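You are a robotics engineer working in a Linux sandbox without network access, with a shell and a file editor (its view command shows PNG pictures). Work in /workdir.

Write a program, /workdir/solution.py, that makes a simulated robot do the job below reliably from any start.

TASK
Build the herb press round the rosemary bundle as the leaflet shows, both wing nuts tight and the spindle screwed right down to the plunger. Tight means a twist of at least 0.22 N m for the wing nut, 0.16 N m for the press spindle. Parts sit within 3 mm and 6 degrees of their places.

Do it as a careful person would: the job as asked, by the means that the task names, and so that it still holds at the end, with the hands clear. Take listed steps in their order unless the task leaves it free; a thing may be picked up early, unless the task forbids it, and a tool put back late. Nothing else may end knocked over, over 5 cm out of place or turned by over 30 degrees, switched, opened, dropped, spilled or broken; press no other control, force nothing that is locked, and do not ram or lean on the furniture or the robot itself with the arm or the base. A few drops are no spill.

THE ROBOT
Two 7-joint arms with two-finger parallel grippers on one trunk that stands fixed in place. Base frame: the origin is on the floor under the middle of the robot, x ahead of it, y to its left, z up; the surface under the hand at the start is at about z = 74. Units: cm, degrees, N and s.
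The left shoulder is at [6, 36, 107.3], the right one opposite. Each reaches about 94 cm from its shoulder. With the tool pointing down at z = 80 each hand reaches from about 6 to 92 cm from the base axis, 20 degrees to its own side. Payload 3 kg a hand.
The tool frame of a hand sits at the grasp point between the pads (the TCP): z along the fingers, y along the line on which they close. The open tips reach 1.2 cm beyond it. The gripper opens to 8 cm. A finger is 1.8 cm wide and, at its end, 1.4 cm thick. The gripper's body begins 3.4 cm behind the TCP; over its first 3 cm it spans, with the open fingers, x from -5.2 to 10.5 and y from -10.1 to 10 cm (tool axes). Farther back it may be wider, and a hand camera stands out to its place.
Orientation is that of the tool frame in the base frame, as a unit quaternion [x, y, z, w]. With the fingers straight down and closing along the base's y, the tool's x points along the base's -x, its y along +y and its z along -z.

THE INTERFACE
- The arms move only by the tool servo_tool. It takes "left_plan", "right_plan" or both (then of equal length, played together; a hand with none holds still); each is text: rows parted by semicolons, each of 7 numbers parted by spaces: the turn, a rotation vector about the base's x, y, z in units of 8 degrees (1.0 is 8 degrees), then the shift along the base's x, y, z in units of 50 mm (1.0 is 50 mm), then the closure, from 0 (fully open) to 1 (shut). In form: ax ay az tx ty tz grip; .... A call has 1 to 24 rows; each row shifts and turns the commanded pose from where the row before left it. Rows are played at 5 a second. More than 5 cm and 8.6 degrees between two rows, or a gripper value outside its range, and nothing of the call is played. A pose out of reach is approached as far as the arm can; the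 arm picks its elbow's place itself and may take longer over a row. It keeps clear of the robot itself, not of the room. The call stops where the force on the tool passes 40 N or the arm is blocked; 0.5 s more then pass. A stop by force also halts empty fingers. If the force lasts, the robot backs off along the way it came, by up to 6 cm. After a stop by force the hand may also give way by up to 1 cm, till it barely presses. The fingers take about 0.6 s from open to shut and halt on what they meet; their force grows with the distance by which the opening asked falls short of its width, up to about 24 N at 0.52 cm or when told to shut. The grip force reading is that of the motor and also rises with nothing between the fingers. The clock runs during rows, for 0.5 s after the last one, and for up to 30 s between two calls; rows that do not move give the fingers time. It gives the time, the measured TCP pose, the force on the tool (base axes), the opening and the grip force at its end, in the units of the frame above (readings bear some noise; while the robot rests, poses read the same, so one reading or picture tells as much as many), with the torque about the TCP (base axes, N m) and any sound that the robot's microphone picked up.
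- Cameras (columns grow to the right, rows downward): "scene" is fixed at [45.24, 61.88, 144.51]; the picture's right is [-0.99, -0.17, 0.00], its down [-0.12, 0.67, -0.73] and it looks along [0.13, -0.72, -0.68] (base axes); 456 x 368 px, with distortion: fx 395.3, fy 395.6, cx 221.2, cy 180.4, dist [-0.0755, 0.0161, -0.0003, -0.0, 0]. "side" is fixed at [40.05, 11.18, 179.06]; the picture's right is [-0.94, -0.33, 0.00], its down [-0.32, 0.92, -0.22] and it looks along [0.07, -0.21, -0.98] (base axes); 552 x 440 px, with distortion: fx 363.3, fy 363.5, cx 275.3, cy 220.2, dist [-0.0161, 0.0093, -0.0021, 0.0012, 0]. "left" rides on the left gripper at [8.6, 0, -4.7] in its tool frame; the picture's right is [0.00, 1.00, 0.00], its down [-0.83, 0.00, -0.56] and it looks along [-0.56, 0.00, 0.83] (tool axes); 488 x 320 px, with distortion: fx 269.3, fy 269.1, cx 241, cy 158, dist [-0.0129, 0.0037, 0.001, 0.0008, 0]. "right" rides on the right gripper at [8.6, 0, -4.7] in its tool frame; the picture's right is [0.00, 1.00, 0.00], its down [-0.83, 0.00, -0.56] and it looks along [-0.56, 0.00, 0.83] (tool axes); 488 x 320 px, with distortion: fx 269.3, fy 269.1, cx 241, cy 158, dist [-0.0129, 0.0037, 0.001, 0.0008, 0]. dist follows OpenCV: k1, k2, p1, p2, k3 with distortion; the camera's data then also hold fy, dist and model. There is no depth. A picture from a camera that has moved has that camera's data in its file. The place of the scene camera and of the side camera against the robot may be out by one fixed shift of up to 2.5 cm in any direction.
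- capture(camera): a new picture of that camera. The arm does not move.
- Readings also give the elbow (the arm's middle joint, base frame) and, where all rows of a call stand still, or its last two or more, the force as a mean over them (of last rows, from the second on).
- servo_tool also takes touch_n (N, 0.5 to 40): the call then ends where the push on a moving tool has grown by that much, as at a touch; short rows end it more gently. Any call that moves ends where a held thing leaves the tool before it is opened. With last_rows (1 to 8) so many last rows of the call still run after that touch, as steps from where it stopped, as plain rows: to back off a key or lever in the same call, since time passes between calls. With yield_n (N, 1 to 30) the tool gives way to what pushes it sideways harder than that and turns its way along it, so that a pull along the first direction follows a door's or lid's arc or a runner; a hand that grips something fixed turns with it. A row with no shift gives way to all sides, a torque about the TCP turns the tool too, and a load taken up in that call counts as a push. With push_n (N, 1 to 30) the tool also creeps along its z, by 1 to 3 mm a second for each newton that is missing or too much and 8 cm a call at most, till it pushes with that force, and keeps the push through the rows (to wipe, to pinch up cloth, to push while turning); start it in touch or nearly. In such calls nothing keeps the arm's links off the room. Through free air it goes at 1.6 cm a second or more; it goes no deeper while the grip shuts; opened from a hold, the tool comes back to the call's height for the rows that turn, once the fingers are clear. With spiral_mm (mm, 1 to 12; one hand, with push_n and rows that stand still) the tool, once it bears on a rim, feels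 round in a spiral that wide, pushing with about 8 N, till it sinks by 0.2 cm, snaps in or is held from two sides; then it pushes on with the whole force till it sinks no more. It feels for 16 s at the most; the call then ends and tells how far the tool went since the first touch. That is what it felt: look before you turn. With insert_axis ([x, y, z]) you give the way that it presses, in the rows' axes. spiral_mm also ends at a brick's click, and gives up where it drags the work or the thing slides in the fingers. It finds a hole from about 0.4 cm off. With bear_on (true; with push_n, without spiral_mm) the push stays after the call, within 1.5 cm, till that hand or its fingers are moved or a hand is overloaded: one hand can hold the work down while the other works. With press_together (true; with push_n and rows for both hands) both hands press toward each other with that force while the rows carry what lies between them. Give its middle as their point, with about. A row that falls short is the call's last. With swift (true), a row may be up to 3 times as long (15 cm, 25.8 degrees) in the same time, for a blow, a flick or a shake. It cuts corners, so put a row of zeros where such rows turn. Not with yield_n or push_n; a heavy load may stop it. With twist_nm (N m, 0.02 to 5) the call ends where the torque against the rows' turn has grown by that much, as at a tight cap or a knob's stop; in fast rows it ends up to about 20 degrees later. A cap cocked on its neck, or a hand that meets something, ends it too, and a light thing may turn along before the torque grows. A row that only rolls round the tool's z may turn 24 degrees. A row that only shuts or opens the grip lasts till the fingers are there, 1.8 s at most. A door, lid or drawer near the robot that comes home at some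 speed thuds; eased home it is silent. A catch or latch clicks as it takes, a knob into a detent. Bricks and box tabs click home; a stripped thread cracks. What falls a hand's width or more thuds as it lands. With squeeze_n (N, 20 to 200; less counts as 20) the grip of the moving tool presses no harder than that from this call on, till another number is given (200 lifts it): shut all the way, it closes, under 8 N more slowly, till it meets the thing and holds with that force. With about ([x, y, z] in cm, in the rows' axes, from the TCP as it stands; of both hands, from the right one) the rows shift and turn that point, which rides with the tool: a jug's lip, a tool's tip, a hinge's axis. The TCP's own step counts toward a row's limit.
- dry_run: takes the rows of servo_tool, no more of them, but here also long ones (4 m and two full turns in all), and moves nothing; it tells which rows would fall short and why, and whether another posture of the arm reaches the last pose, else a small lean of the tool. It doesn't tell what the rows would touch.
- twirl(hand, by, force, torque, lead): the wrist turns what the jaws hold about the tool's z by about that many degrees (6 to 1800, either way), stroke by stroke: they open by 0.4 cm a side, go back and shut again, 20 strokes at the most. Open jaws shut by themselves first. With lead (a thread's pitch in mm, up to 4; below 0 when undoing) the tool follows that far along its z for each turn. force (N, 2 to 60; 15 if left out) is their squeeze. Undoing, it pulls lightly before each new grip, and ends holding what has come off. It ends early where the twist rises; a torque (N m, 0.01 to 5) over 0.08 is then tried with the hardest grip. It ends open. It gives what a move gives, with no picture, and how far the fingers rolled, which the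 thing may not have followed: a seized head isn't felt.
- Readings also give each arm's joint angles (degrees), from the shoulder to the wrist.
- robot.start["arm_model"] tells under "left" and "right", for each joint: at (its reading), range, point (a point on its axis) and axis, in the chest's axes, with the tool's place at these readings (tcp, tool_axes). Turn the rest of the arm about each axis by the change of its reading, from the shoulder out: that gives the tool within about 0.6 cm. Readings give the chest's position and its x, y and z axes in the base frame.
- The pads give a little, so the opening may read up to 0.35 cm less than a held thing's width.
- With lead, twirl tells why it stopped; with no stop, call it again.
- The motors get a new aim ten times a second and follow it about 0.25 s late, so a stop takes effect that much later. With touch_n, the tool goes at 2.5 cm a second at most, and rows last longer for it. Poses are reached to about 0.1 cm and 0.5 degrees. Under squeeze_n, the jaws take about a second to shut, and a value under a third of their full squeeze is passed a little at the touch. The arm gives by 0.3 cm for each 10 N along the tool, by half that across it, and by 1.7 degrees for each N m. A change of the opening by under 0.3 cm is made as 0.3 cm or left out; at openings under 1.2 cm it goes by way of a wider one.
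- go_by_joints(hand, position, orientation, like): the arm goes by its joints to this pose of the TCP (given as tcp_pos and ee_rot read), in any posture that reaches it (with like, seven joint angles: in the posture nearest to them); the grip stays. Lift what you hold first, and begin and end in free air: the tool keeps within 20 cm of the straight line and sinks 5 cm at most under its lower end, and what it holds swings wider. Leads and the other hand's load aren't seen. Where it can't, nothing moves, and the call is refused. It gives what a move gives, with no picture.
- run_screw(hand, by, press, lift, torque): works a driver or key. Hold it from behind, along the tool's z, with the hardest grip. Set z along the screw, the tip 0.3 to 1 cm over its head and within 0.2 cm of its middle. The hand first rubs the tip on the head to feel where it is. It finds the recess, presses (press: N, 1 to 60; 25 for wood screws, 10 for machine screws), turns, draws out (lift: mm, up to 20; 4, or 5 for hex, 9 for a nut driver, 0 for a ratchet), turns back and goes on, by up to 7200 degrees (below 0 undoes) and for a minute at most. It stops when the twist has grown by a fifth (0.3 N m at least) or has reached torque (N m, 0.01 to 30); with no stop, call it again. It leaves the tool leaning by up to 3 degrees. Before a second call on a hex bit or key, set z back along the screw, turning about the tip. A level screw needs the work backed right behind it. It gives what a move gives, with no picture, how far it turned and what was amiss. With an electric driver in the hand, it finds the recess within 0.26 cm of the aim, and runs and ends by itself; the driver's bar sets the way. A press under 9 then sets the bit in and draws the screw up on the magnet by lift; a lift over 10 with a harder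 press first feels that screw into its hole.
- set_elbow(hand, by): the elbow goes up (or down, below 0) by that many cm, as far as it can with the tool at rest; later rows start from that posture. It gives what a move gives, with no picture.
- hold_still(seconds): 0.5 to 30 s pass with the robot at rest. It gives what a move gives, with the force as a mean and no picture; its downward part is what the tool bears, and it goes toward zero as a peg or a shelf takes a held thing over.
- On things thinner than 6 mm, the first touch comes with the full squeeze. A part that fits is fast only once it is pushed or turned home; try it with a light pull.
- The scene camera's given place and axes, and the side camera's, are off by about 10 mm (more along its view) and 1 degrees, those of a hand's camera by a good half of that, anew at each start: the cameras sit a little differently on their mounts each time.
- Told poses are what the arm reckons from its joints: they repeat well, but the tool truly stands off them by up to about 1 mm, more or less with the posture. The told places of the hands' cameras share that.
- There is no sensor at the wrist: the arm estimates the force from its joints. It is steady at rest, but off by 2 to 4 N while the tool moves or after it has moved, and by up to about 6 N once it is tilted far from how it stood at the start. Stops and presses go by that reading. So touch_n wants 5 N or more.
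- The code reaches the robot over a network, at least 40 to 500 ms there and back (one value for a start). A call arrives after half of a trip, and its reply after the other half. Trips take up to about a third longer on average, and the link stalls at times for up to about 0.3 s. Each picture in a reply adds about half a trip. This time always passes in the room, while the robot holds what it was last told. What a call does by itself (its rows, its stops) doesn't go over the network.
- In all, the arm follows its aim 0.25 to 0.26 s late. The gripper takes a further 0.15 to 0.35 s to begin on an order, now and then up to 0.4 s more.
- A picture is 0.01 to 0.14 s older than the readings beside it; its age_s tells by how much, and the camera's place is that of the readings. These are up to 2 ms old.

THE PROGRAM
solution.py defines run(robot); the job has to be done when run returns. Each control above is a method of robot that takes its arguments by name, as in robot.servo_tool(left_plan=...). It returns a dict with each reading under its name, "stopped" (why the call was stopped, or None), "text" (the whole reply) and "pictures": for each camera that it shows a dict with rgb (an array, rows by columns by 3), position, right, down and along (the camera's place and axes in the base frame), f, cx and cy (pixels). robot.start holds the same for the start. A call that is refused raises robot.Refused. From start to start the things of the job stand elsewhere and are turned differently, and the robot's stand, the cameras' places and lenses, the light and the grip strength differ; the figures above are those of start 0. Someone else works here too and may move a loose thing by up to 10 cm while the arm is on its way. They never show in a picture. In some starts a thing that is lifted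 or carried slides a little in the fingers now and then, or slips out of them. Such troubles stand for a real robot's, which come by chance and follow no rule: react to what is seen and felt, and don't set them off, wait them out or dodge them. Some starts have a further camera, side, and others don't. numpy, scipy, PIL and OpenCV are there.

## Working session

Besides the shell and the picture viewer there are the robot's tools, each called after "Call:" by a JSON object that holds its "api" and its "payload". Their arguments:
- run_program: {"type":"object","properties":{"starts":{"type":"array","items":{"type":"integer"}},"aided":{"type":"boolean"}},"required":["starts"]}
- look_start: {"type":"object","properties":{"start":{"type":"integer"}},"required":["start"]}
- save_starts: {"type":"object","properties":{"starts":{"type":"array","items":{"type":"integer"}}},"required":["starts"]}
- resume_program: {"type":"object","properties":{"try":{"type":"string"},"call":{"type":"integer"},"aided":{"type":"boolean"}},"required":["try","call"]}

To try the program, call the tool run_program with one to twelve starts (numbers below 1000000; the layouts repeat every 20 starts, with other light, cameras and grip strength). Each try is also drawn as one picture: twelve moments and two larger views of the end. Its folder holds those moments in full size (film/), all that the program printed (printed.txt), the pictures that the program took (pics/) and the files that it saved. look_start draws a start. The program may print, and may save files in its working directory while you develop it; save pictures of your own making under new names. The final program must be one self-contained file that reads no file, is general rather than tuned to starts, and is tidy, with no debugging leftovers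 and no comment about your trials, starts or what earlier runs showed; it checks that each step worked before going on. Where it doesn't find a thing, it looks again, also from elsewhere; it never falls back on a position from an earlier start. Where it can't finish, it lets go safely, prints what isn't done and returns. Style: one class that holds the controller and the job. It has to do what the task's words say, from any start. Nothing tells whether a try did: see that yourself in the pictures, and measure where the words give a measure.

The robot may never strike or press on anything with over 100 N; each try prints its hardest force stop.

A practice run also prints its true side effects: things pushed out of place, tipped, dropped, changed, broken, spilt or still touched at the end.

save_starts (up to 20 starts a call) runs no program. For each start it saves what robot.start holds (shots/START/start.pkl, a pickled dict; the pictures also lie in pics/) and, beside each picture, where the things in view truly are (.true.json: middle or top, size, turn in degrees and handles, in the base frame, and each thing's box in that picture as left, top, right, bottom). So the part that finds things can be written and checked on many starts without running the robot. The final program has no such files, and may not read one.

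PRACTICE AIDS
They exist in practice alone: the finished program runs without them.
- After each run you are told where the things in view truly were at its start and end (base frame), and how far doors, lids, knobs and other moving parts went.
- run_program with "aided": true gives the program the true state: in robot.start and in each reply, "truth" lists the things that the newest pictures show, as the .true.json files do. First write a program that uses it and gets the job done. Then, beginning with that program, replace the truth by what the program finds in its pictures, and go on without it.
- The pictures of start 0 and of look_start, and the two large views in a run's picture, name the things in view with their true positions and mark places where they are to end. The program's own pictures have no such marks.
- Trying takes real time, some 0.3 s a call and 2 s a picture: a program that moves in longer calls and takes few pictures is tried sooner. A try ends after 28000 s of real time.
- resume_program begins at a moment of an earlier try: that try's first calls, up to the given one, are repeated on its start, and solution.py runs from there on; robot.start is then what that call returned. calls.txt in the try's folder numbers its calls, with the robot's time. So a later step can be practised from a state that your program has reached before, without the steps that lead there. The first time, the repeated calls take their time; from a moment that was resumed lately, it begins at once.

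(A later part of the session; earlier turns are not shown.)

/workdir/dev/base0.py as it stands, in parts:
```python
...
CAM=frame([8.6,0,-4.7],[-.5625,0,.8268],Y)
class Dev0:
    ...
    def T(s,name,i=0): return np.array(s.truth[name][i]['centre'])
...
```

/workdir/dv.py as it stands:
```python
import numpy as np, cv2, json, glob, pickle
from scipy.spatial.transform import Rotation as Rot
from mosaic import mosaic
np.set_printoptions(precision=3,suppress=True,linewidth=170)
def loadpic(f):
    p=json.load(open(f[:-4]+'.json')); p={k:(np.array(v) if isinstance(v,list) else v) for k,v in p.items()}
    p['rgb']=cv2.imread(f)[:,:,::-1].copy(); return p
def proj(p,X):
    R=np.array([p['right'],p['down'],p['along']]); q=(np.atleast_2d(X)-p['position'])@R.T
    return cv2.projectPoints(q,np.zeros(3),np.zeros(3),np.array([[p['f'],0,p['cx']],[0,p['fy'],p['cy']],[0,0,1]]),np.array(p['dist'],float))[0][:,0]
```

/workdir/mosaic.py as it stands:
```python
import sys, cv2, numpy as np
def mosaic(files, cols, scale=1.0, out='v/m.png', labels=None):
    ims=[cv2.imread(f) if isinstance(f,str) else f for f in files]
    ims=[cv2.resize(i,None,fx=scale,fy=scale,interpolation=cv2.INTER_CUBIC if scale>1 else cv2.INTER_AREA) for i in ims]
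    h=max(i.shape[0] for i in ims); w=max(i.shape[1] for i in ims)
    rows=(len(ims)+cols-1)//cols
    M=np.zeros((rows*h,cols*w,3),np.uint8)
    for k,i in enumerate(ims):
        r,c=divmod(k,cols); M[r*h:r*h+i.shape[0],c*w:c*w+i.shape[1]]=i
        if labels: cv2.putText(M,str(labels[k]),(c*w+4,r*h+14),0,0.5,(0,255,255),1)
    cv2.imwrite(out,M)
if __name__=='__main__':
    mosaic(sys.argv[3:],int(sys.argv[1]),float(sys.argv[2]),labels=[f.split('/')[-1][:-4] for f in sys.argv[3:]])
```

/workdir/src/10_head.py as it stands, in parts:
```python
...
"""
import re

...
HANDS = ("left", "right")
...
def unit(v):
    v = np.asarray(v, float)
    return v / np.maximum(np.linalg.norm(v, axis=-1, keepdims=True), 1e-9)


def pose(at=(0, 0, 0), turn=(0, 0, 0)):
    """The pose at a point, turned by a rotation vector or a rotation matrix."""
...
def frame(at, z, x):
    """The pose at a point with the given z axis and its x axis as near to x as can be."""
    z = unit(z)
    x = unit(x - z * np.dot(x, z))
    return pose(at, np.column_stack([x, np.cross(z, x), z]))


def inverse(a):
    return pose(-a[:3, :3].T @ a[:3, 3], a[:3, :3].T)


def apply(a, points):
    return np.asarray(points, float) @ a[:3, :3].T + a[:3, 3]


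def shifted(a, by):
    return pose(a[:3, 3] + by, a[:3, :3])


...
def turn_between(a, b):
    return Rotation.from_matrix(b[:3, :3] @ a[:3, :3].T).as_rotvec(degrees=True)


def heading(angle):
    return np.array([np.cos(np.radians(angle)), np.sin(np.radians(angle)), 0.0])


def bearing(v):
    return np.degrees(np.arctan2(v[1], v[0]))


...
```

```bash
cd /workdir
sed -i 's/^import re$/import re\nfrom types import SimpleNamespace as Record/' src/10_head.py
cat > src/20_shapes.py <<'E'
def loop_samples(corners, gap):
    """Evenly spread points along a closed polygon, with the direction of the polygon at each."""
    sides = np.roll(corners, -1, axis=0) - corners
    lengths = np.linalg.norm(sides, axis=1)
    ends = np.cumsum(lengths)
    count = max(int(ends[-1] / gap), 10)
    along = (np.arange(count) + 0.5) * ends[-1] / count
    k = np.searchsorted(ends, along)
    return corners[k] + sides[k] * (1 - (ends[k] - along) / lengths[k])[:, None], unit(sides[k])


def circle(radius, count=96, start=0.0):
    return radius * heading(start + np.arange(count) * 360.0 / count)[:, :2]


def rounded_box(half_x, half_y, radius):
    signs = np.repeat([[1, 1], [-1, 1], [-1, -1], [1, -1]], 6, axis=0)
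    return circle(radius, 24, 7.5) + signs * [half_x - radius, half_y - radius]


def solid(colour, section, z0, z1, bore=0.0, place=None, gap=0.3):
    """A prism along z over a convex outline, or a cylinder where the section is a radius; it may be bored."""
    place = np.eye(4) if place is None else place
    radius = section if np.isscalar(section) else 0.0
    outline = circle(radius) if radius else np.array(section, float)
    normals = unit((np.roll(outline, -1, axis=0) - outline) @ [[0, -1], [1, 0]])
    loops = [outline] + ([circle(bore)] if bore else [])
    edges = [loop_samples(np.column_stack([loop, np.full(len(loop), z)]), gap) for loop in loops for z in (z0, z1)]
    rim = loop_samples(np.column_stack([outline, np.zeros(len(outline))]), 2 * gap)[0]
    levels = np.linspace(z0, z1, 2 * int((z1 - z0) / gap / 2 + 1) + 1)[1::2]
    inner = rim.mean(axis=0) + bore * unit(rim)
    shares = np.linspace(0, 1, 2 * int(np.linalg.norm(rim - inner, axis=1).min() / gap / 2 + 1) + 1)[1::2]
    skin = [rim + Z * z for z in levels] + [inner + (rim - inner) * s + Z * z for s in shares for z in (z0, z1)]
    return Record(colour=colour, place=place, back=inverse(place), radius=radius, bore=bore, z0=z0, z1=z1, gap=gap,
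                  normals=normals, offsets=(normals * outline).sum(axis=1), skin=apply(place, np.vstack(skin)),
                  points=apply(place, np.vstack([e[0] for e in edges])),
                  tangents=np.vstack([e[1] for e in edges]) @ place[:3, :3].T)


def block(x0, x1, y0, y1, z0, z1):
    return solid("any", [(x0, y0), (x1, y0), (x1, y1), (x0, y1)], z0, z1, gap=1.0)


def cylinder_span(start, way, radius):
    a = np.maximum((way[:, :2] ** 2).sum(axis=1), 1e-12)
    b = (start[:, :2] * way[:, :2]).sum(axis=1)
    root = np.sqrt(np.maximum(b * b - a * ((start[:, :2] ** 2).sum(axis=1) - radius ** 2), 0))
    return (-b - root) / a, (-b + root) / a


def hidden(solids, points, eye, grow=-0.03):
    """Tells which points lie behind or inside the solids, seen from the eye."""
    out = np.zeros(len(points), bool)
    for s in solids:
        start = apply(s.back, points)
        way = apply(s.back, eye) - start
        way[np.abs(way) < 1e-9] = 1e-9
        low, high = (s.z0 - grow - start[:, 2]) / way[:, 2], (s.z1 + grow - start[:, 2]) / way[:, 2]
        enter, leave = np.maximum(np.minimum(low, high), 0), np.minimum(np.maximum(low, high), 1)
        if s.radius:
            near, far = cylinder_span(start, way, s.radius + grow)
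        else:
            rate = way[:, :2] @ s.normals.T + 1e-12
            cross = (s.offsets + grow - start[:, :2] @ s.normals.T) / rate
            near, far = np.where(rate < 0, cross, -1).max(axis=1), np.where(rate > 0, cross, 2).min(axis=1)
        enter, leave = np.maximum(enter, near), np.minimum(leave, far)
        inside = leave - enter
        if s.bore:
            near, far = cylinder_span(start, way, max(s.bore - grow, 0))
            inside -= np.maximum(np.minimum(leave, far) - np.maximum(enter, near), 0)
        out |= inside > 1e-4
    return out


def contour(solids, eye):
    """The edges and outlines of solids that the eye can see: points and their tangents."""
    points, tangents = [s.points for s in solids], [s.tangents for s in solids]
    for s in solids:
        local = apply(s.back, eye)
        far = np.hypot(*local[:2])
        if s.radius and far > 1.2 * s.radius and s.z1 - s.z0 > s.gap:
            levels = np.arange(s.z0 + s.gap / 2, s.z1, s.gap)
            for side in (-1, 1):
                foot = s.radius * heading(bearing(local) + side * np.degrees(np.arccos(s.radius / far)))
                points.append(apply(s.place, foot + np.outer(levels, Z)))
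                tangents.append(np.tile(s.place[:3, 2], (len(levels), 1)))
    points, tangents = np.vstack(points), np.vstack(tangents)
    seen = ~hidden(solids, points, eye)
    return points[seen], tangents[seen]


def project(view, points):
    """Pixels and depths of points of the base frame."""
    local = (points - view.eye[:3, 3]) @ view.eye[:3, :3]
    depth = local[..., 2]
    x, y = (np.clip(local[..., k] / np.maximum(depth, 1e-3), -1.6, 1.6) for k in (0, 1))
    k1, k2, p1, p2, k3 = view.dist
    r2 = x * x + y * y
    gain = 1 + r2 * (k1 + r2 * (k2 + r2 * k3))
    u = x * gain + 2 * p1 * x * y + p2 * (r2 + 2 * x * x)
    v = y * gain + 2 * p2 * x * y + p1 * (r2 + 2 * y * y)
    return np.stack([u, v], axis=-1) * view.focal + view.centre, depth


def sample(image, pixels):
    """The image's values at an array of pixels, which has two leading dimensions."""
    return cv2.remap(image, pixels.astype(np.float32), None, cv2.INTER_LINEAR, borderMode=cv2.BORDER_REPLICATE)


E
python3 - <<'E'
s=open('/workdir/src/10_head.py').read()
s=s.replace('''    return np.array([np.cos(np.radians(angle)), np.sin(np.radians(angle)), 0.0])''','''    angle = np.radians(angle)
    return np.stack([np.cos(angle), np.sin(angle), np.zeros_like(angle)], axis=-1)''')
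open('/workdir/src/10_head.py','w').write(s)
E
cat > dev/vis0.py <<'E'
CAMERA = frame([8.6, 0, -4.7], [-0.5625, 0, 0.8268], Y)
def wing(sign):
    o=np.array([(0.8,0.15),(1.45,0.4),(2.0,1.45),(1.9,2.05),(1.45,2.2),(0.8,1.2)])
    return solid("steel",o,-0.17,0.17,place=pose(turn=[0,0,90-90*sign])@pose(turn=[90,0,0]),gap=0.15)
SH={
'base':[solid("teal",rounded_box(10,6.4,1.2),0,1.2,gap=0.5),solid("teal",5.75,1.2,1.8,5.25,gap=0.5)]+[solid("steel",0.4,1.2,14.85,place=pose([x,0,0]),gap=0.4) for x in(-7.5,7.5)],
'pan':[solid("steel",5.1,0,3.2,4.8,gap=0.4),solid("steel",4.8,0,0.3,gap=0.6),solid("steel",0.35,0.3,1.8)],
'disc':[solid("white",3.0,0,2.1,2.55),solid("white",2.55,0,1.5,0.42)],
'tube':[solid("steel",2.5,0,6,2.22)],
'bundle':[solid("green",2.05,0,4.5),solid("green",1.6,4.5,5)],
'plunger':[solid("red",2.15,0,0.8),solid("red",0.9,0.8,3.4)],
'sleeve':[solid("black",0.95,0,11,0.48)],
'bar':[solid("brown",rounded_box(9.5,1.6,0.5),0,1.6,0.6),solid("brass",1.25,1.6,1.8,0.7,gap=0.2)]+[solid("black",0.48,1.55,1.6,place=pose([x,0,0]),gap=0.2) for x in(-7.5,7.5)],
'nut':[solid("steel",0.85,0,1.2,0.38,gap=0.15),wing(1),wing(-1)],
'spindle':[solid("steel",0.58,0,6.5,gap=0.2),solid("black",circle(2.3,6),6.5,8.2,gap=0.2)],
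}
def make_view(pic,hand,mount,width):
    told=pose(pic['position'],Rotation.from_matrix(np.column_stack([pic['right'],pic['down'],pic['along']])).as_matrix())
    tool=told@inverse(CAMERA)
    img=cv2.GaussianBlur(np.sqrt(pic['rgb'].astype(np.float32)/255+0.02),(0,0),0.7)
    return Record(hand=hand,tool=tool,eye=tool@mount,width=width,rgb=pic['rgb'],image=img,focal=np.array([pic['f'],pic['fy']]),centre=np.array([pic['cx'],pic['cy']]),dist=np.array(pic['dist'],float))
def fingers(w):
    return [block(-1.05,1.05,*sorted((s*w/2,s*(w/2+1.5))),-0.7,1.25) for s in(-1,1)]+[block(-1.1,1.1,*sorted((s*(w/2+.3),s*(w/2+2.7))),-3.4,-0.7) for s in(-1,1)]
def match(view,shape,P,reach,occl=True):
    pts,tan=contour(shape,apply(inverse(P),view.eye[:3,3]))
    W=apply(P,pts); uv,d=project(view,W)
    t=project(view,W+0.02*tan@P[:3,:3].T)[0]-uv
    h,w=view.image.shape[:2]
    ok=(d>3)&(uv>3).all(1)&(uv<[w-4,h-4]).all(1)&(np.linalg.norm(t,axis=1)*d>0.4*0.02*view.focal[0])
    if occl: ok&=~hidden(fingers(view.width),apply(inverse(view.tool),W),apply(inverse(view.tool),view.eye[:3,3]),0.15)
    pts,uv,t=pts[ok],uv[ok],unit(t[ok])
    if not len(pts): return None
    n=t@[[0,1],[-1,0]]
    s=np.arange(-2*reach-2,2*reach+2.01,0.5)
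    base=uv[:,None]+n[:,None]*s[None,:,None]
    prof=sum(sample(view.image,base+t[:,None]*k) for k in(-1,0,1))/3
    g=np.linalg.norm(prof[:,2:]-prof[:,:-2],axis=2); s=s[1:-1]
    pk=(g[:,1:-1]>=g[:,:-2])&(g[:,1:-1]>g[:,2:])
    val=pk*g[:,1:-1]**0.5*np.exp(-0.5*(s[1:-1]/reach)**2)*(g[:,1:-1]>0.006)
    k=val.argmax(1)+1; i=np.arange(len(k)); a,b,c=g[i,k-1],g[i,k],g[i,k+1]
    off=s[k]+0.25*(a-c)/np.minimum(a-2*b+c,-1e-9)
    wt=(val.max(1)>0)*b*b/(b*b+0.02**2)
    off=np.where(wt>0,off,0)
    return Record(points=pts,normal=n,target=uv+n*off[:,None],weight=wt,off=off,uv=uv,g=b)
def nudge(P,d): return P@pose(d[:3],d[3:])
def fit(bodies,views,mounts=None,reaches=(6,4,3,2,1.5,1,1),prior=None):
    nb=len(bodies); hands=list(mounts) if mounts else []
    n=6*(nb+len(hands)); total=np.zeros(n)
    sig=np.concatenate([b.sigma for b in bodies]+[[1,1,1,1,1,1]]*len(hands)).astype(float)
    for reach in reaches:
        H=np.diag(1/sig**2); gv=-total/sig**2; stats=[]
        for v in views:
            for i,b in enumerate(bodies):
                m=match(v,b.shape,b.pose,reach)
                if m is None: continue
                J=np.zeros((len(m.off),n)); W=apply(b.pose,m.points)
                G=np.stack([((project(v,W+0.01*e)[0]-m.uv)*m.normal).sum(1)/0.01 for e in np.eye(3)],1)
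                L=G@b.pose[:3,:3]; J[:,6*i:6*i+6]=np.hstack([L,np.radians(np.cross(m.points,L))])
                if v.hand in hands:
                    k=6*(nb+hands.index(v.hand)); L=-G@v.eye[:3,:3]; J[:,k:k+6]=np.hstack([L,np.radians(np.cross(apply(inverse(v.eye),W),L))])
                w=m.weight/(1+(m.off/(0.6*reach))**2)/(reach*0.7)**2
                H+=J.T@(J*w[:,None]); gv+=J.T@(w*m.off); stats.append((v,b,m))
        d=np.linalg.solve(H,gv); total+=d
        for i,b in enumerate(bodies): b.pose=nudge(b.pose,d[6*i:6*i+6])
        for k,h in enumerate(hands): mounts[h]=nudge(mounts[h],d[6*(nb+k):6*(nb+k)+6])
        for v in views:
            if v.hand in hands: v.eye=v.tool@mounts[v.hand]
    return stats
def draw(v,ms,sc=4,crop=True,pad=10,size=None):
    im=cv2.resize((255*(v.rgb[:,:,::-1]/255.)**0.75).astype(np.uint8),None,fx=sc,fy=sc,interpolation=cv2.INTER_CUBIC)
    for m in ms:
        for u,o,w in zip(m.uv,m.off,m.weight):
            cv2.circle(im,tuple(np.round(((u+.5)*sc-.5)*4).astype(int)),5,(0,255,0) if w>0.3 and abs(o)<0.7 else (0,0,255),-1,cv2.LINE_AA,2)
    if crop:
        U=np.vstack([m.uv for m in ms]); c=(U.min(0)+U.max(0))/2; r=(U.max(0)-U.min(0)).max()/2+pad
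        im=cv2.getRectSubPix(im,(int(2*r*sc),)*2,tuple(c*sc))
    if size: im=cv2.resize(im,(size,size),interpolation=cv2.INTER_AREA)
    return im[::-1,::-1].copy()
E
cat > t_cal.py <<'E'
from dv import *
for f in ('src/10_head.py','src/20_shapes.py','dev/vis0.py'): exec(open(f).read())
import time
log=pickle.load(open('runs/005_start2/log.pkl','rb'))
mounts={h:CAMERA.copy() for h in HANDS}
V=[make_view(l['pic'],l['cam'],mounts[l['cam']],l['now'][l['cam']+'_gripper_width']) for l in log]
vb=[v for v,l in zip(V,log) if l['tag']=='press base']
b=Record(shape=SH['base'],pose=pose([59.2,6.9,74],[0,0,-162]),sigma=[1,1,0.001,.01,.01,3])
t=time.time(); st=fit([b],vb,mounts,(10,8,6,4,3,2,2,1.5,1.5,1,1,1)); print(time.time()-t)
print(b.pose[:3,3],bearing(b.pose[:3,0]))
for h in HANDS: D=inverse(CAMERA)@mounts[h]; print(h,D[:3,3],turn_between(np.eye(4),D))
mosaic([draw(v,[m],size=640) for v,_,m in st[:3]+st[-3:]],3,1,'v/a.png')
E
python3 t_cal.py
```

```text
0.829350471496582
[59.118  6.891 74.   ] -161.42921389934273
left [-0.263  0.657  0.339] [ 0.28   0.281 -0.416]
right [-0.294  0.576  0.904] [ 0.531  0.522 -0.624]
```

View /workdir/v/a.png

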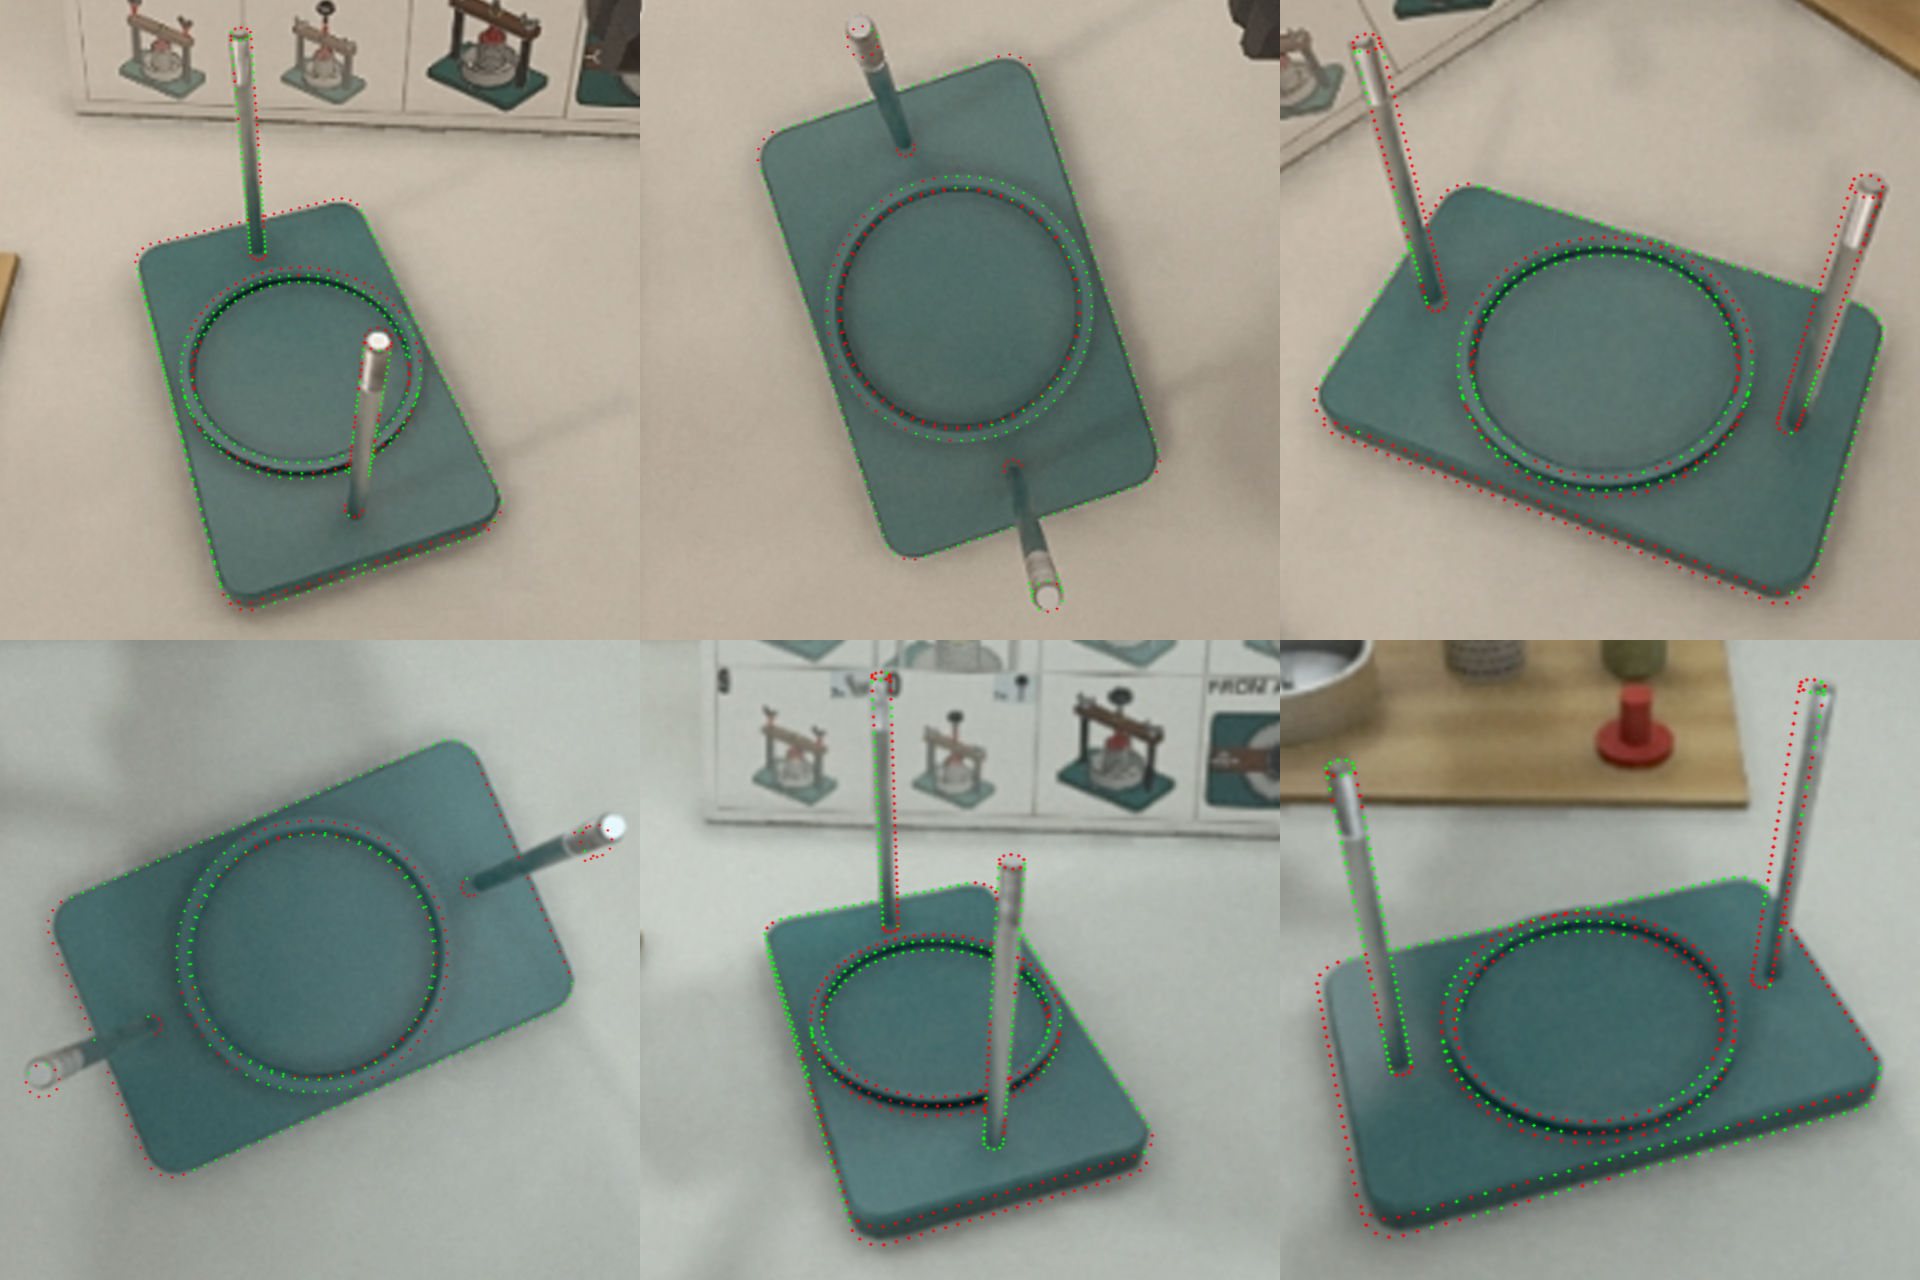

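```bash
cd /workdir; cat > t_ba.py <<'E'
from dv import *
for f in ('src/10_head.py','src/20_shapes.py','dev/vis0.py'): exec(open(f).read())
from scipy.optimize import least_squares
import time,sys
log=pickle.load(open('runs/005_start2/log.pkl','rb'))
sift=cv2.SIFT_create(contrastThreshold=0.02,enable_precise_upscale=True)
for hand in HANDS:
    V=[make_view(l['pic'],l['cam'],CAMERA,8) for l in log if l['cam']==hand and l['tag']!='fingers']
    F=[]
    for v in V:
        g=cv2.cvtColor(v.rgb,cv2.COLOR_RGB2GRAY); m=np.full(g.shape,255,np.uint8); m[235:,:150]=0; m[235:,330:]=0
        k,d=sift.detectAndCompute(g,m); F.append((np.array([p.pt for p in k]),d))
    def rays(v,uv,intr=np.zeros(5)):
        K=np.array([[v.focal[0]*(1+intr[0]),0,v.centre[0]+intr[1]],[0,v.focal[1]*(1+intr[0]+intr[4]),v.centre[1]+intr[2]],[0,0,1]])
        n=cv2.undistortPoints(uv[:,None],K,v.dist+[intr[3],0,0,0,0])[:,0]; return unit(np.column_stack([n,np.ones(len(n))]))
    I=[];Jj=[];A=[];B=[]
    bf=cv2.BFMatcher()
    for i in range(len(V)):
        for j in range(i):
            if np.linalg.norm(V[i].eye[:3,3]-V[j].eye[:3,3])<4: continue
            for a,b in bf.knnMatch(F[i][1],F[j][1],k=2):
                if a.distance<0.7*b.distance: I.append(i);Jj.append(j);A.append(F[i][0][a.queryIdx]);B.append(F[j][0][a.trainIdx])
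    I,Jj,A,B=map(np.array,(I,Jj,A,B))
    def res(x,pv=False,intr=False):
        M=nudge(CAMERA,x[:6]); it=x[6:11]*[.01,1,1,.01,.01] if intr else np.zeros(5)
        E=np.array([(nudge(v.tool,x[11+6*k:17+6*k]) if pv else v.tool)@M for k,v in enumerate(V)])
        a=np.einsum('nij,nj->ni',E[I,:3,:3],rays(V[0],A,it)); b=np.einsum('nij,nj->ni',E[Jj,:3,:3],rays(V[0],B,it)); t=unit(E[I,:3,3]-E[Jj,:3,3])
        e=(np.cross(a,b)*t).sum(1)/np.sqrt((np.cross(t,a)**2).sum(1)+(np.cross(t,b)**2).sum(1))*269
        return np.concatenate([e,x[:6]*.3,x[6:11]*.05,x[11:]*0.3/np.tile([.07]*3+[.1]*3,len(V))])
    x=np.zeros(11+6*len(V)); k=np.abs(res(x)[:len(I)])<10; I,Jj,A,B=I[k],Jj[k],A[k],B[k]
    print(hand,len(I),'start med',np.median(np.abs(res(x)[:len(I)])))
    for pv,intr in((0,0),(0,1),(1,0),(1,1)):
        for sc in (2,0.4):
            r=least_squares(res,x,args=(pv,intr),loss='cauchy',f_scale=sc,max_nfev=25); x=r.x
        print(pv,intr,'med',np.median(np.abs(r.fun[:len(I)])).round(3),x[:6],x[6:11]*intr,'pv',x[11:].reshape(-1,6).std(0)*pv)
E
python3 t_ba.py
```

```text
left 2460 start med 0.9132729825945818
0 0 med 0.247 [-0.454  0.099  0.163 -0.538  0.328 -0.058] [0. 0. 0. 0. 0.] pv [0. 0. 0. 0. 0. 0.]
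0 1 med 0.238 [-0.449  0.01  -0.04  -0.581  0.251 -0.054] [ 0.381 -0.442 -0.718  0.122  0.169] pv [0. 0. 0. 0. 0. 0.]
1 0 med 0.201 [-0.369 -0.062  0.123 -0.667  0.246 -0.217] [-0.  0. -0. -0.  0.] pv [0.151 0.369 0.257 0.739 0.536 0.624]
1 1 med 0.204 [-0.134  0.216 -1.15  -1.022  0.675 -0.54 ] [ 3.808  2.879  0.753  1.235 -0.008] pv [0.209 0.362 0.378 0.75  0.417 0.943]
right 2948 start med 0.7126496171976638
0 0 med 0.188 [-0.025  0.201  0.718 -0.146  0.232 -0.335] [0. 0. 0. 0. 0.] pv [0. 0. 0. 0. 0. 0.]
0 1 med 0.177 [-0.066  0.205  0.664 -0.067  0.154 -0.317] [ 0.144 -0.647 -0.59  -0.142 -0.075] pv [0. 0. 0. 0. 0. 0.]
1 0 med 0.153 [-0.048  0.283  0.672 -0.072  0.291 -0.469] [-0. -0. -0.  0.  0.] pv [0.105 0.044 0.041 0.048 0.347 0.036]
1 1 med 0.156 [-0.058  0.275  0.028 -0.377  0.412 -0.379] [ 1.674  0.722  0.589  0.27  -0.173] pv [0.139 0.068 0.054 0.131 0.444 0.042]
```

```bash
cd /workdir; cat > t_dim.py <<'E'
from dv import *
for f in ('src/10_head.py','src/20_shapes.py','dev/vis0.py'): exec(open(f).read())
from scipy.spatial import cKDTree
log=pickle.load(open('runs/005_start2/log.pkl','rb'))
mounts={'left':nudge(CAMERA,np.array([-0.454,0.099,0.163,-0.538,0.328,-0.058])),'right':nudge(CAMERA,np.array([-0.025,0.201,0.718,-0.146,0.232,-0.335]))}
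V=[make_view(l['pic'],l['cam'],mounts[l['cam']],l['now'][l['cam']+'_gripper_width']) for l in log if l['tag']!='fingers']
def wing(o,t,sign): return solid("steel",o,-t,t,place=pose(turn=[0,0,90-90*sign])@pose(turn=[90,0,0]),gap=0.15)
M={
'base':(lambda p:[solid("teal",rounded_box(p[0],p[1],p[2]),0,p[3],gap=0.5),solid("teal",p[4],p[3],p[5],p[6],gap=0.5)]+[solid("steel",p[7],p[3],p[8],place=pose([x*p[9],0,0]),gap=0.4) for x in(-1,1)],[10,6.4,1.3,1.2,5.75,1.7,5.3,0.4,14.9,7.5],pose([59.2,6.9,74],[0,0,-162])),
'pan':(lambda p:[solid("steel",p[0],0,p[1],p[2],gap=0.4),solid("steel",p[2],0,p[3],gap=0.6),solid("steel",p[4],p[3],p[5])],[5.1,3.2,4.8,.3,.35,1.8],pose([41.6,32.2,74.8])),
'disc':(lambda p:[solid("white",p[0],0,p[1],p[2]),solid("white",p[2],0,p[3],p[4])],[3,2.1,2.55,1.5,.42],pose([61.1,45.4,74.8])),
'tube':(lambda p:[solid("steel",p[0],0,p[1],p[2])],[2.5,6,2.22],pose([52.5,36.2,74.8])),
'bundle':(lambda p:[solid("green",p[0],p[4],p[1]),solid("green",p[2],p[3]-.02,p[3])],[2.05,4.5,1.6,5,.3],pose([61.4,36.2,74.8])),
'plunger':(lambda p:[solid("red",p[0],0,p[1]),solid("red",p[2],p[1],p[3])],[2.15,.8,.9,3.4],pose([61.3,27.1,74.8])),
'sleeve':(lambda p:[solid("black",p[0],0,p[1],p[2])],[.95,11,.48],pose([63.3,-22.2,74.8])),
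'bar':(lambda p:[solid("brown",rounded_box(p[0],p[1],p[2]),0,p[3],0.6),solid("brass",p[4],p[3],p[5],p[6],gap=0.2)]+[solid("black",p[7],p[3]-.01,p[3],place=pose([x*p[8],0,0]),gap=0.2) for x in(-1,1)],[9.5,1.6,.5,1.6,1.25,1.8,.7,.48,7.5],pose([44.9,-23.6,74.8],[0,0,104])),
}
def nutshape(p): return [solid("steel",p[0],0,p[1],p[2],gap=0.15)]+[wing(np.array([(.7,p[4]),*np.reshape(p[5:13],(4,2)),(.7,p[13])]),p[3],s) for s in(-1,1)]
def lying(c,yaw,tilt,h,roll=0):
    z=heading(yaw)*np.sin(np.radians(tilt))+Z*np.cos(np.radians(tilt)); return frame(np.array(c)-z*h,z,heading(yaw+90))@pose(turn=[0,0,roll])
M['nut']=(nutshape,[.85,1.2,.38,.17,.1,1.4,.45,2,1.45,1.9,2.05,1.45,2.2,1.05],lying([56,-29.5,75.65],-130,90,1.1))
M['nut2']=(nutshape,M['nut'][1],lying([54.5,-18.2,75.65],-127,90,1.1))
M['spindle']=(lambda p:[solid("steel",p[0],0,p[1],gap=0.2),solid("black",circle(p[2],6),p[1],p[3],gap=0.2)],[.58,6.5,2.3,8.2],lying([72.4,-31.3,75.9],-6,82,4.1))
P={k:np.array(m[1],float) for k,m in M.items()}; PO={k:m[2] for k,m in M.items()}
names=list(M); ofs=np.cumsum([12]+[6+len(P[k]) for k in names])
for it,reach in enumerate((3,3,2,2,1.5,1.5,1.5,1,1,1,1,1,1,1)):
    n=ofs[-1]; H=np.eye(n)*1e-3; gv=np.zeros(n); st={}
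    for k,o in zip(names,ofs):
        flat=k not in('nut','nut2','spindle')
        H[o:o+6,o:o+6]+=np.diag([1,1,1e8,1e6,1e6,.1] if flat else [1,1,1,.03,.03,.03]); H[o+6:o+6+len(P[k]),o+6:o+6+len(P[k])]+=np.eye(len(P[k]))*(100 if it>2 else 1e8)
        sh=M[k][0](P[k]); shp=[M[k][0](P[k]+1e-3*e) for e in np.eye(len(P[k]))]
        for v in V:
            if np.linalg.norm(v.eye[:3,3]-PO[k][:3,3])>(50 if k=='base' else 34): continue
            m=match(v,sh,PO[k],reach)
            if m is None or len(m.off)<30: continue
            J=np.zeros((len(m.off),n)); W=apply(PO[k],m.points)
            G=np.stack([((project(v,W+0.01*e)[0]-m.uv)*m.normal).sum(1)/0.01 for e in np.eye(3)],1)
            L=G@PO[k][:3,:3]; J[:,o:o+6]=np.hstack([L,np.radians(np.cross(m.points,L))])
            for j,s2 in enumerate(shp):
                q=contour(s2,apply(inverse(PO[k]),v.eye[:3,3]))[0]; d,i=cKDTree(q).query(m.points)
                J[:,o+6+j]=((q[i]-m.points)*L).sum(1)/1e-3*(d<0.006)
            if it>2:
                h=6*HANDS.index(v.hand); L=-G@v.eye[:3,:3]; J[:,h:h+6]=np.hstack([L,np.radians(np.cross(apply(inverse(v.eye),W),L))])
            w=m.weight/(1+(m.off/(0.6*reach))**2)/(reach*0.7)**2
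            H+=J.T@(J*w[:,None]); gv+=J.T@(w*m.off); st.setdefault(k,[]).append((v,m))
    d=np.linalg.solve(H,gv)*1.3
    for i,h in enumerate(HANDS): mounts[h]=nudge(mounts[h],d[6*i:6*i+6])
    for v in V: v.eye=v.tool@mounts[v.hand]
    for k,o in zip(names,ofs): PO[k]=nudge(PO[k],d[o:o+6]); P[k]+=d[o+6:o+6+len(P[k])]
for h in HANDS: D=inverse(CAMERA)@mounts[h]; print(h,D[:3,3],turn_between(np.eye(4),D))
ims=[]
for k in names:
    print(k,PO[k][:3,3],PO[k][:3,0],PO[k][:3,2],P[k].round(2),len(st[k]),np.median(np.abs(np.concatenate([m.off[m.weight>.3] for v,m in st[k]]))).round(2))
    s=sorted(st[k],key=lambda e:np.linalg.norm(e[0].eye[:3,3]-PO[k][:3,3]))
    ims+=[draw(v,[m],sc=6,size=390) for v,m in (s[0],s[min(2,len(s)-1)])]
mosaic(ims[:20],5,1,'v/a.png'); mosaic(ims[20:],5,1,'v/b.png')
E
time python3 t_dim.py
```

```text
left [-0.561  0.141  0.109] [-0.518  0.635 -0.089]
right [-0.017  0.322  0.711] [ 0.092  0.167 -0.452]
base [59.137  6.888 74.   ] [-0.95  -0.311  0.   ] [0. 0. 1.] [ 9.93  6.37  1.48  1.33  5.58  1.31  5.4   0.36 14.85  7.77] 28 0.58
pan [41.504 32.079 74.8  ] [ 0.997 -0.081 -0.   ] [0. 0. 1.] [5.1  3.09 4.79 0.32 0.38 1.48] 11 0.27
disc [60.986 45.345 74.8  ] [ 1.    -0.028  0.   ] [-0. -0.  1.] [3.   1.96 2.56 1.86 0.38] 9 0.34
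tube [52.43  36.105 74.8  ] [ 0.996  0.094 -0.   ] [ 0. -0.  1.] [2.5  5.85 2.21] 14 0.44
bundle [61.321 36.134 74.8  ] [ 0.997 -0.073  0.   ] [-0. -0.  1.] [2.03 4.4  1.57 4.91 0.22] 11 0.35
plunger [61.151 27.043 74.8  ] [ 0.998 -0.065 -0.   ] [0. 0. 1.] [2.12 0.67 0.88 3.29] 8 0.26
sleeve [ 63.299 -22.005  74.8  ] [ 1.    -0.017  0.   ] [-0.  0.  1.] [ 0.92 10.98  0.43] 8 0.26
bar [ 44.949 -23.49   74.8  ] [-0.242  0.97  -0.   ] [-0.  0.  1.] [9.48 1.59 0.56 1.41 1.31 1.83 0.72 0.42 7.79] 7 0.3
nut [ 56.559 -28.891  75.357] [ 0.796 -0.606 -0.005] [-0.596 -0.784  0.171] [ 0.8   0.9   0.49  0.19 -0.05  1.38  0.45  1.95  1.47  1.93  1.9   1.15  1.77  0.65] 10 0.97
nut2 [ 55.085 -17.453  75.388] [ 0.812 -0.541 -0.221] [-0.557 -0.83  -0.015] [ 0.89  1.    0.78  0.   -0.3   1.62  0.33  1.98  1.03  1.82  1.88  1.37  2.06  1.22] 8 0.78
spindle [ 68.291 -30.806  75.37 ] [0.1   0.995 0.005] [ 0.987 -0.1    0.127] [0.45 6.65 2.31 8.11] 5 0.52
real	0m15.078s
user	0m29.100s
sys	0m0.178s
```

View /workdir/v/a.png

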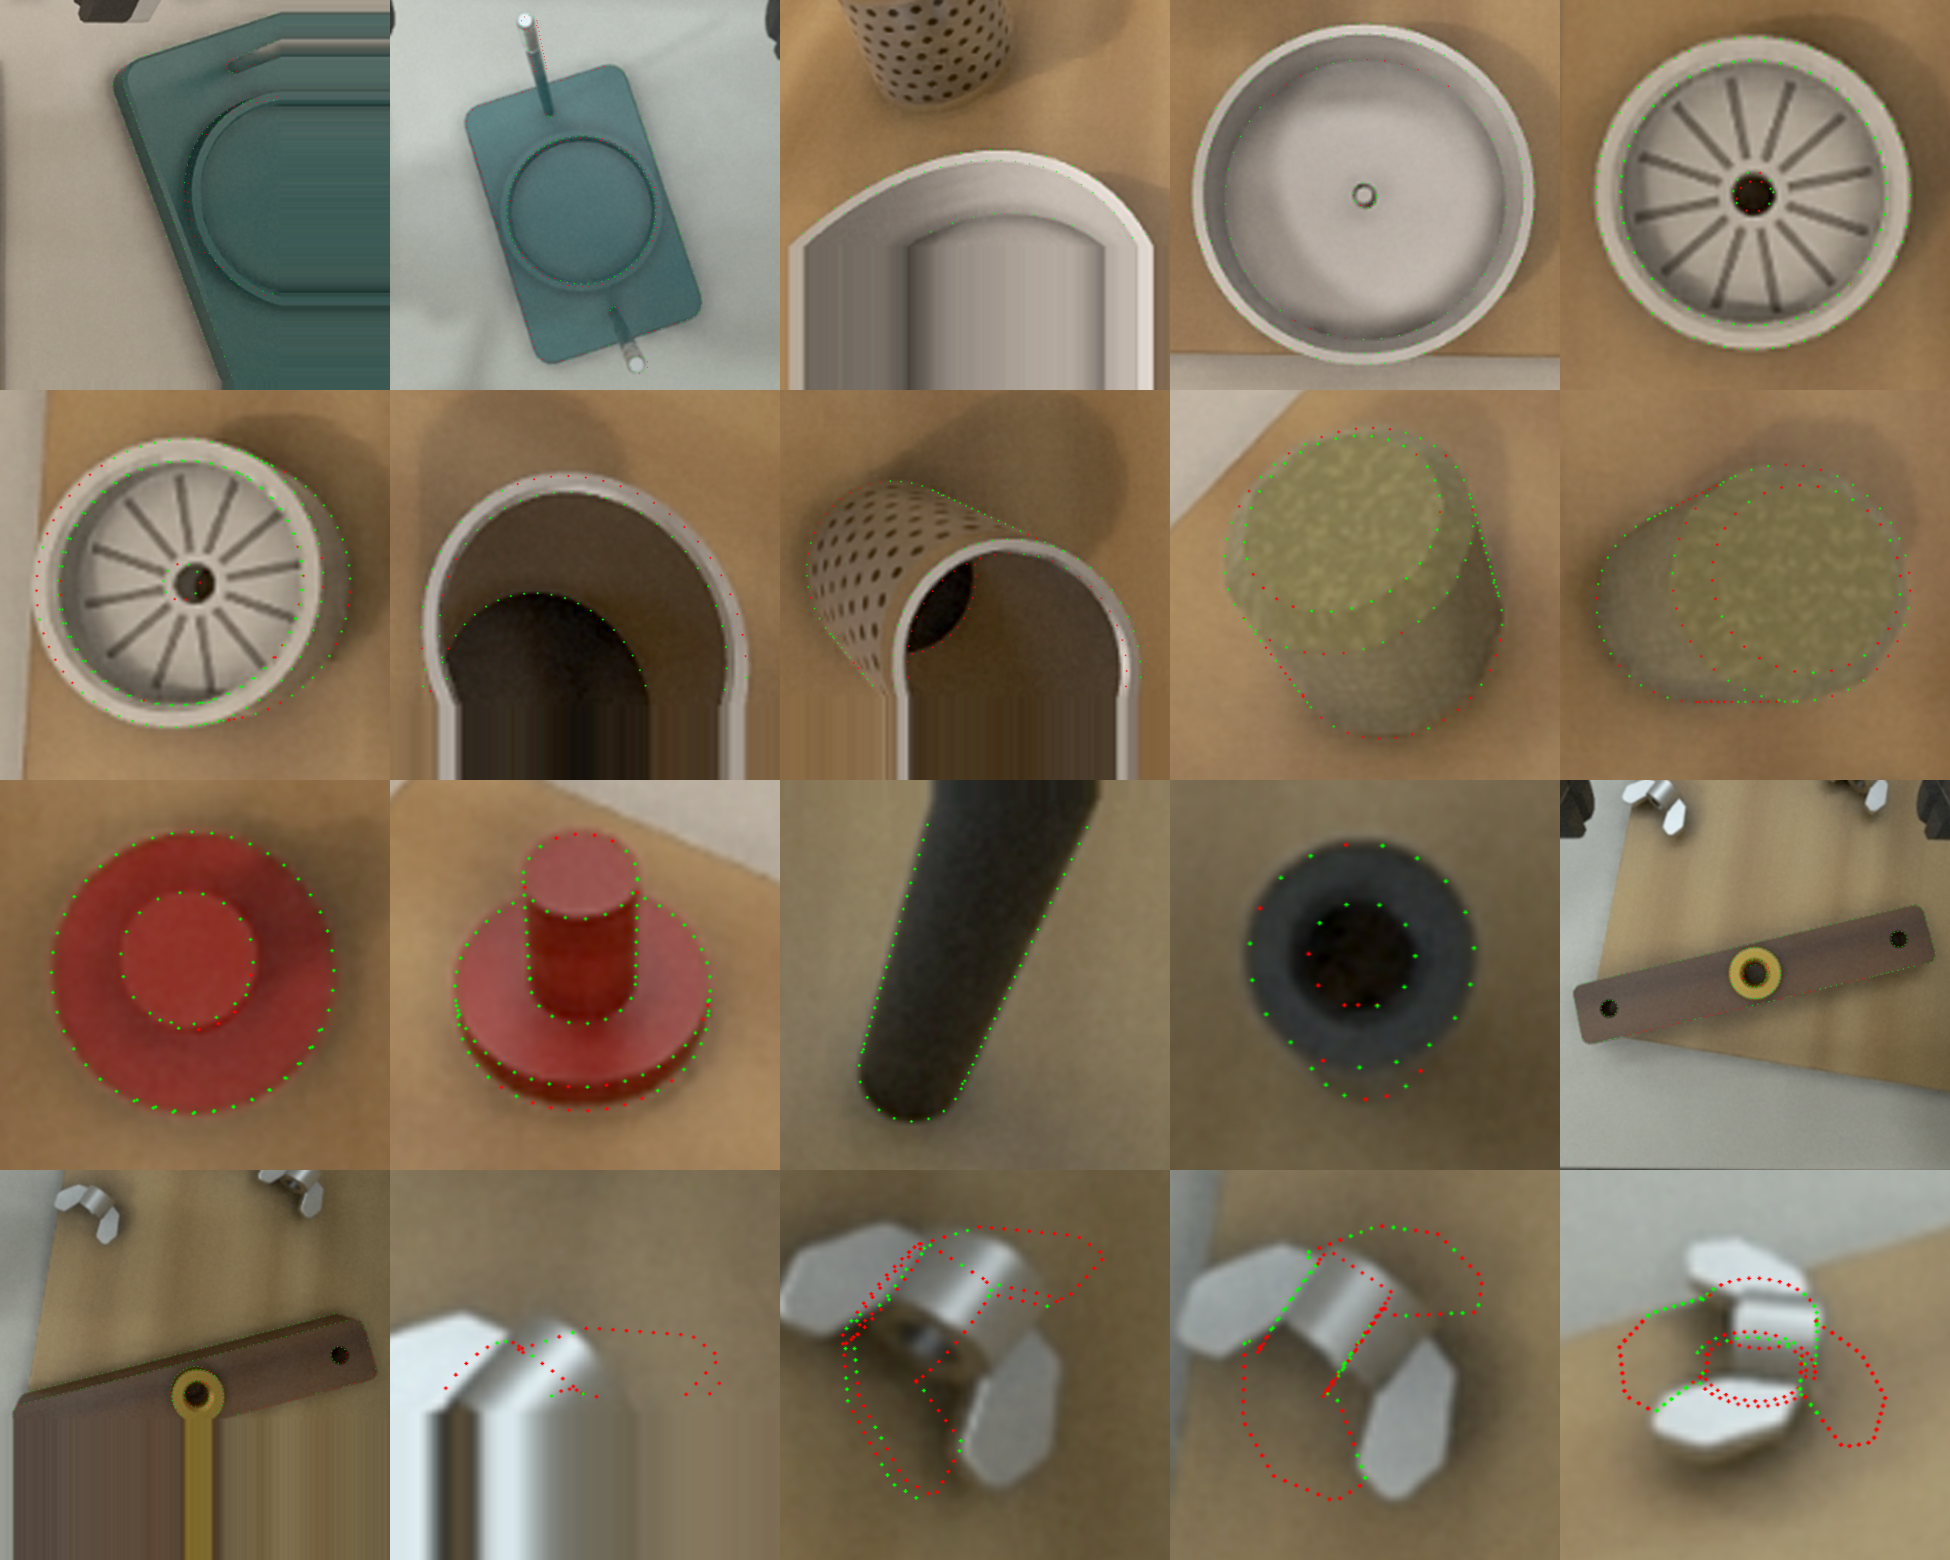

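```bash
cd /workdir; python3 - <<'E'
s=open('t_dim.py').read()
s=s.replace("[10,6.4,1.3,1.2,5.75,1.7,5.3,0.4,14.9,7.5]","[10,6.4,1.5,1.4,5.75,2.0,5.25,0.4,14.9,7.8]")
s=s.replace("[56,-29.5,75.65],-130","[56,-29.5,75.65],140").replace("[54.5,-18.2,75.65],-127","[54.5,-18.2,75.65],143")
s=s.replace("[3,2.1,2.55,1.5,.42]","[3,2.1,2.55,1.3,.45]")
s=s.replace("V=[make_view","V=[make_view",1).replace("def wing(","""for v in V: v.tool=shifted(v.tool,-np.array([-.09,-.08,-.08] if v.hand=='left' else [.03,.15,.09])); v.eye=v.tool@mounts[v.hand]
def wing(""",1)
s=s.replace("ims=[]\nfor k in names:","ims=[]\nfor k in names:").replace("    ims+=[draw(v,[m],sc=6,size=390) for v,m in (s[0],s[min(2,len(s)-1)])]","    if k in('nut','nut2','spindle'): ims+=[draw(v,[m],sc=8,size=390) for v,m in s[:5]]")
open('t_dim.py','w').write(s)
E
python3 t_dim.py
```

```text
left [-0.541  0.097  0.137] [-0.568  0.516 -0.056]
right [-0.033  0.24   0.666] [-0.161  0.255 -0.364]
base [59.158  6.854 74.   ] [-0.95  -0.311  0.   ] [0. 0. 1.] [ 9.98  6.4   1.5   1.36  5.69  1.9   5.37  0.36 14.75  7.8 ] 28 0.42
pan [41.573 32.146 74.8  ] [ 0.997 -0.074 -0.   ] [0. 0. 1.] [5.1  3.15 4.79 0.39 0.4  1.33] 11 0.2
disc [61.062 45.393 74.8  ] [0.999 0.05  0.   ] [-0. -0.  1.] [3.   2.02 2.55 1.17 0.42] 9 0.33
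tube [52.5   36.167 74.8  ] [ 0.995  0.1   -0.   ] [ 0. -0.  1.] [2.5  5.9  2.21] 14 0.42
bundle [61.39  36.187 74.8  ] [ 0.997 -0.074  0.   ] [-0. -0.  1.] [2.03 4.45 1.57 4.96 0.31] 11 0.32
plunger [61.218 27.09  74.8  ] [ 0.999 -0.054 -0.   ] [0. 0. 1.] [2.12 0.73 0.88 3.35] 9 0.21
sleeve [ 63.259 -22.138  74.8  ] [0.999 0.052 0.   ] [-0.  0.  1.] [ 0.92 10.92  0.45] 8 0.16
bar [ 44.905 -23.616  74.8  ] [-0.241  0.97  -0.   ] [-0.  0.  1.] [9.49 1.61 0.57 1.35 1.31 1.76 0.72 0.42 7.79] 7 0.17
nut [ 56.771 -30.135  75.736] [-0.646 -0.763  0.003] [-0.763  0.646  0.004] [0.8  1.21 0.38 0.   0.12 1.41 0.38 1.99 1.39 1.76 2.17 1.13 2.09 1.03] 10 0.27
nut2 [ 55.323 -18.811  75.718] [-0.608 -0.794 -0.007] [-0.794  0.608  0.008] [ 0.76  1.19  0.45 -0.    0.11  1.41  0.4   1.98  1.4   1.75  2.17  1.13  2.09  1.06] 9 0.25
spindle [ 68.243 -30.932  75.304] [0.101 0.995 0.005] [ 0.987 -0.101  0.129] [0.45 6.68 2.3  8.13] 5 0.47Traceback (most recent call last):
  File "/workdir/t_dim.py", line 57, in <module>
    mosaic(ims[:20],5,1,'v/a.png'); mosaic(ims[20:],5,1,'v/b.png')
                                    ~~~~~~^^^^^^^^^^^^^^^^^^^^^^^^
  File "/workdir/mosaic.py", line 5, in mosaic
    h=max(i.shape[0] for i in ims); w=max(i.shape[1] for i in ims)
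ValueError: max() iterable argument is empty
```

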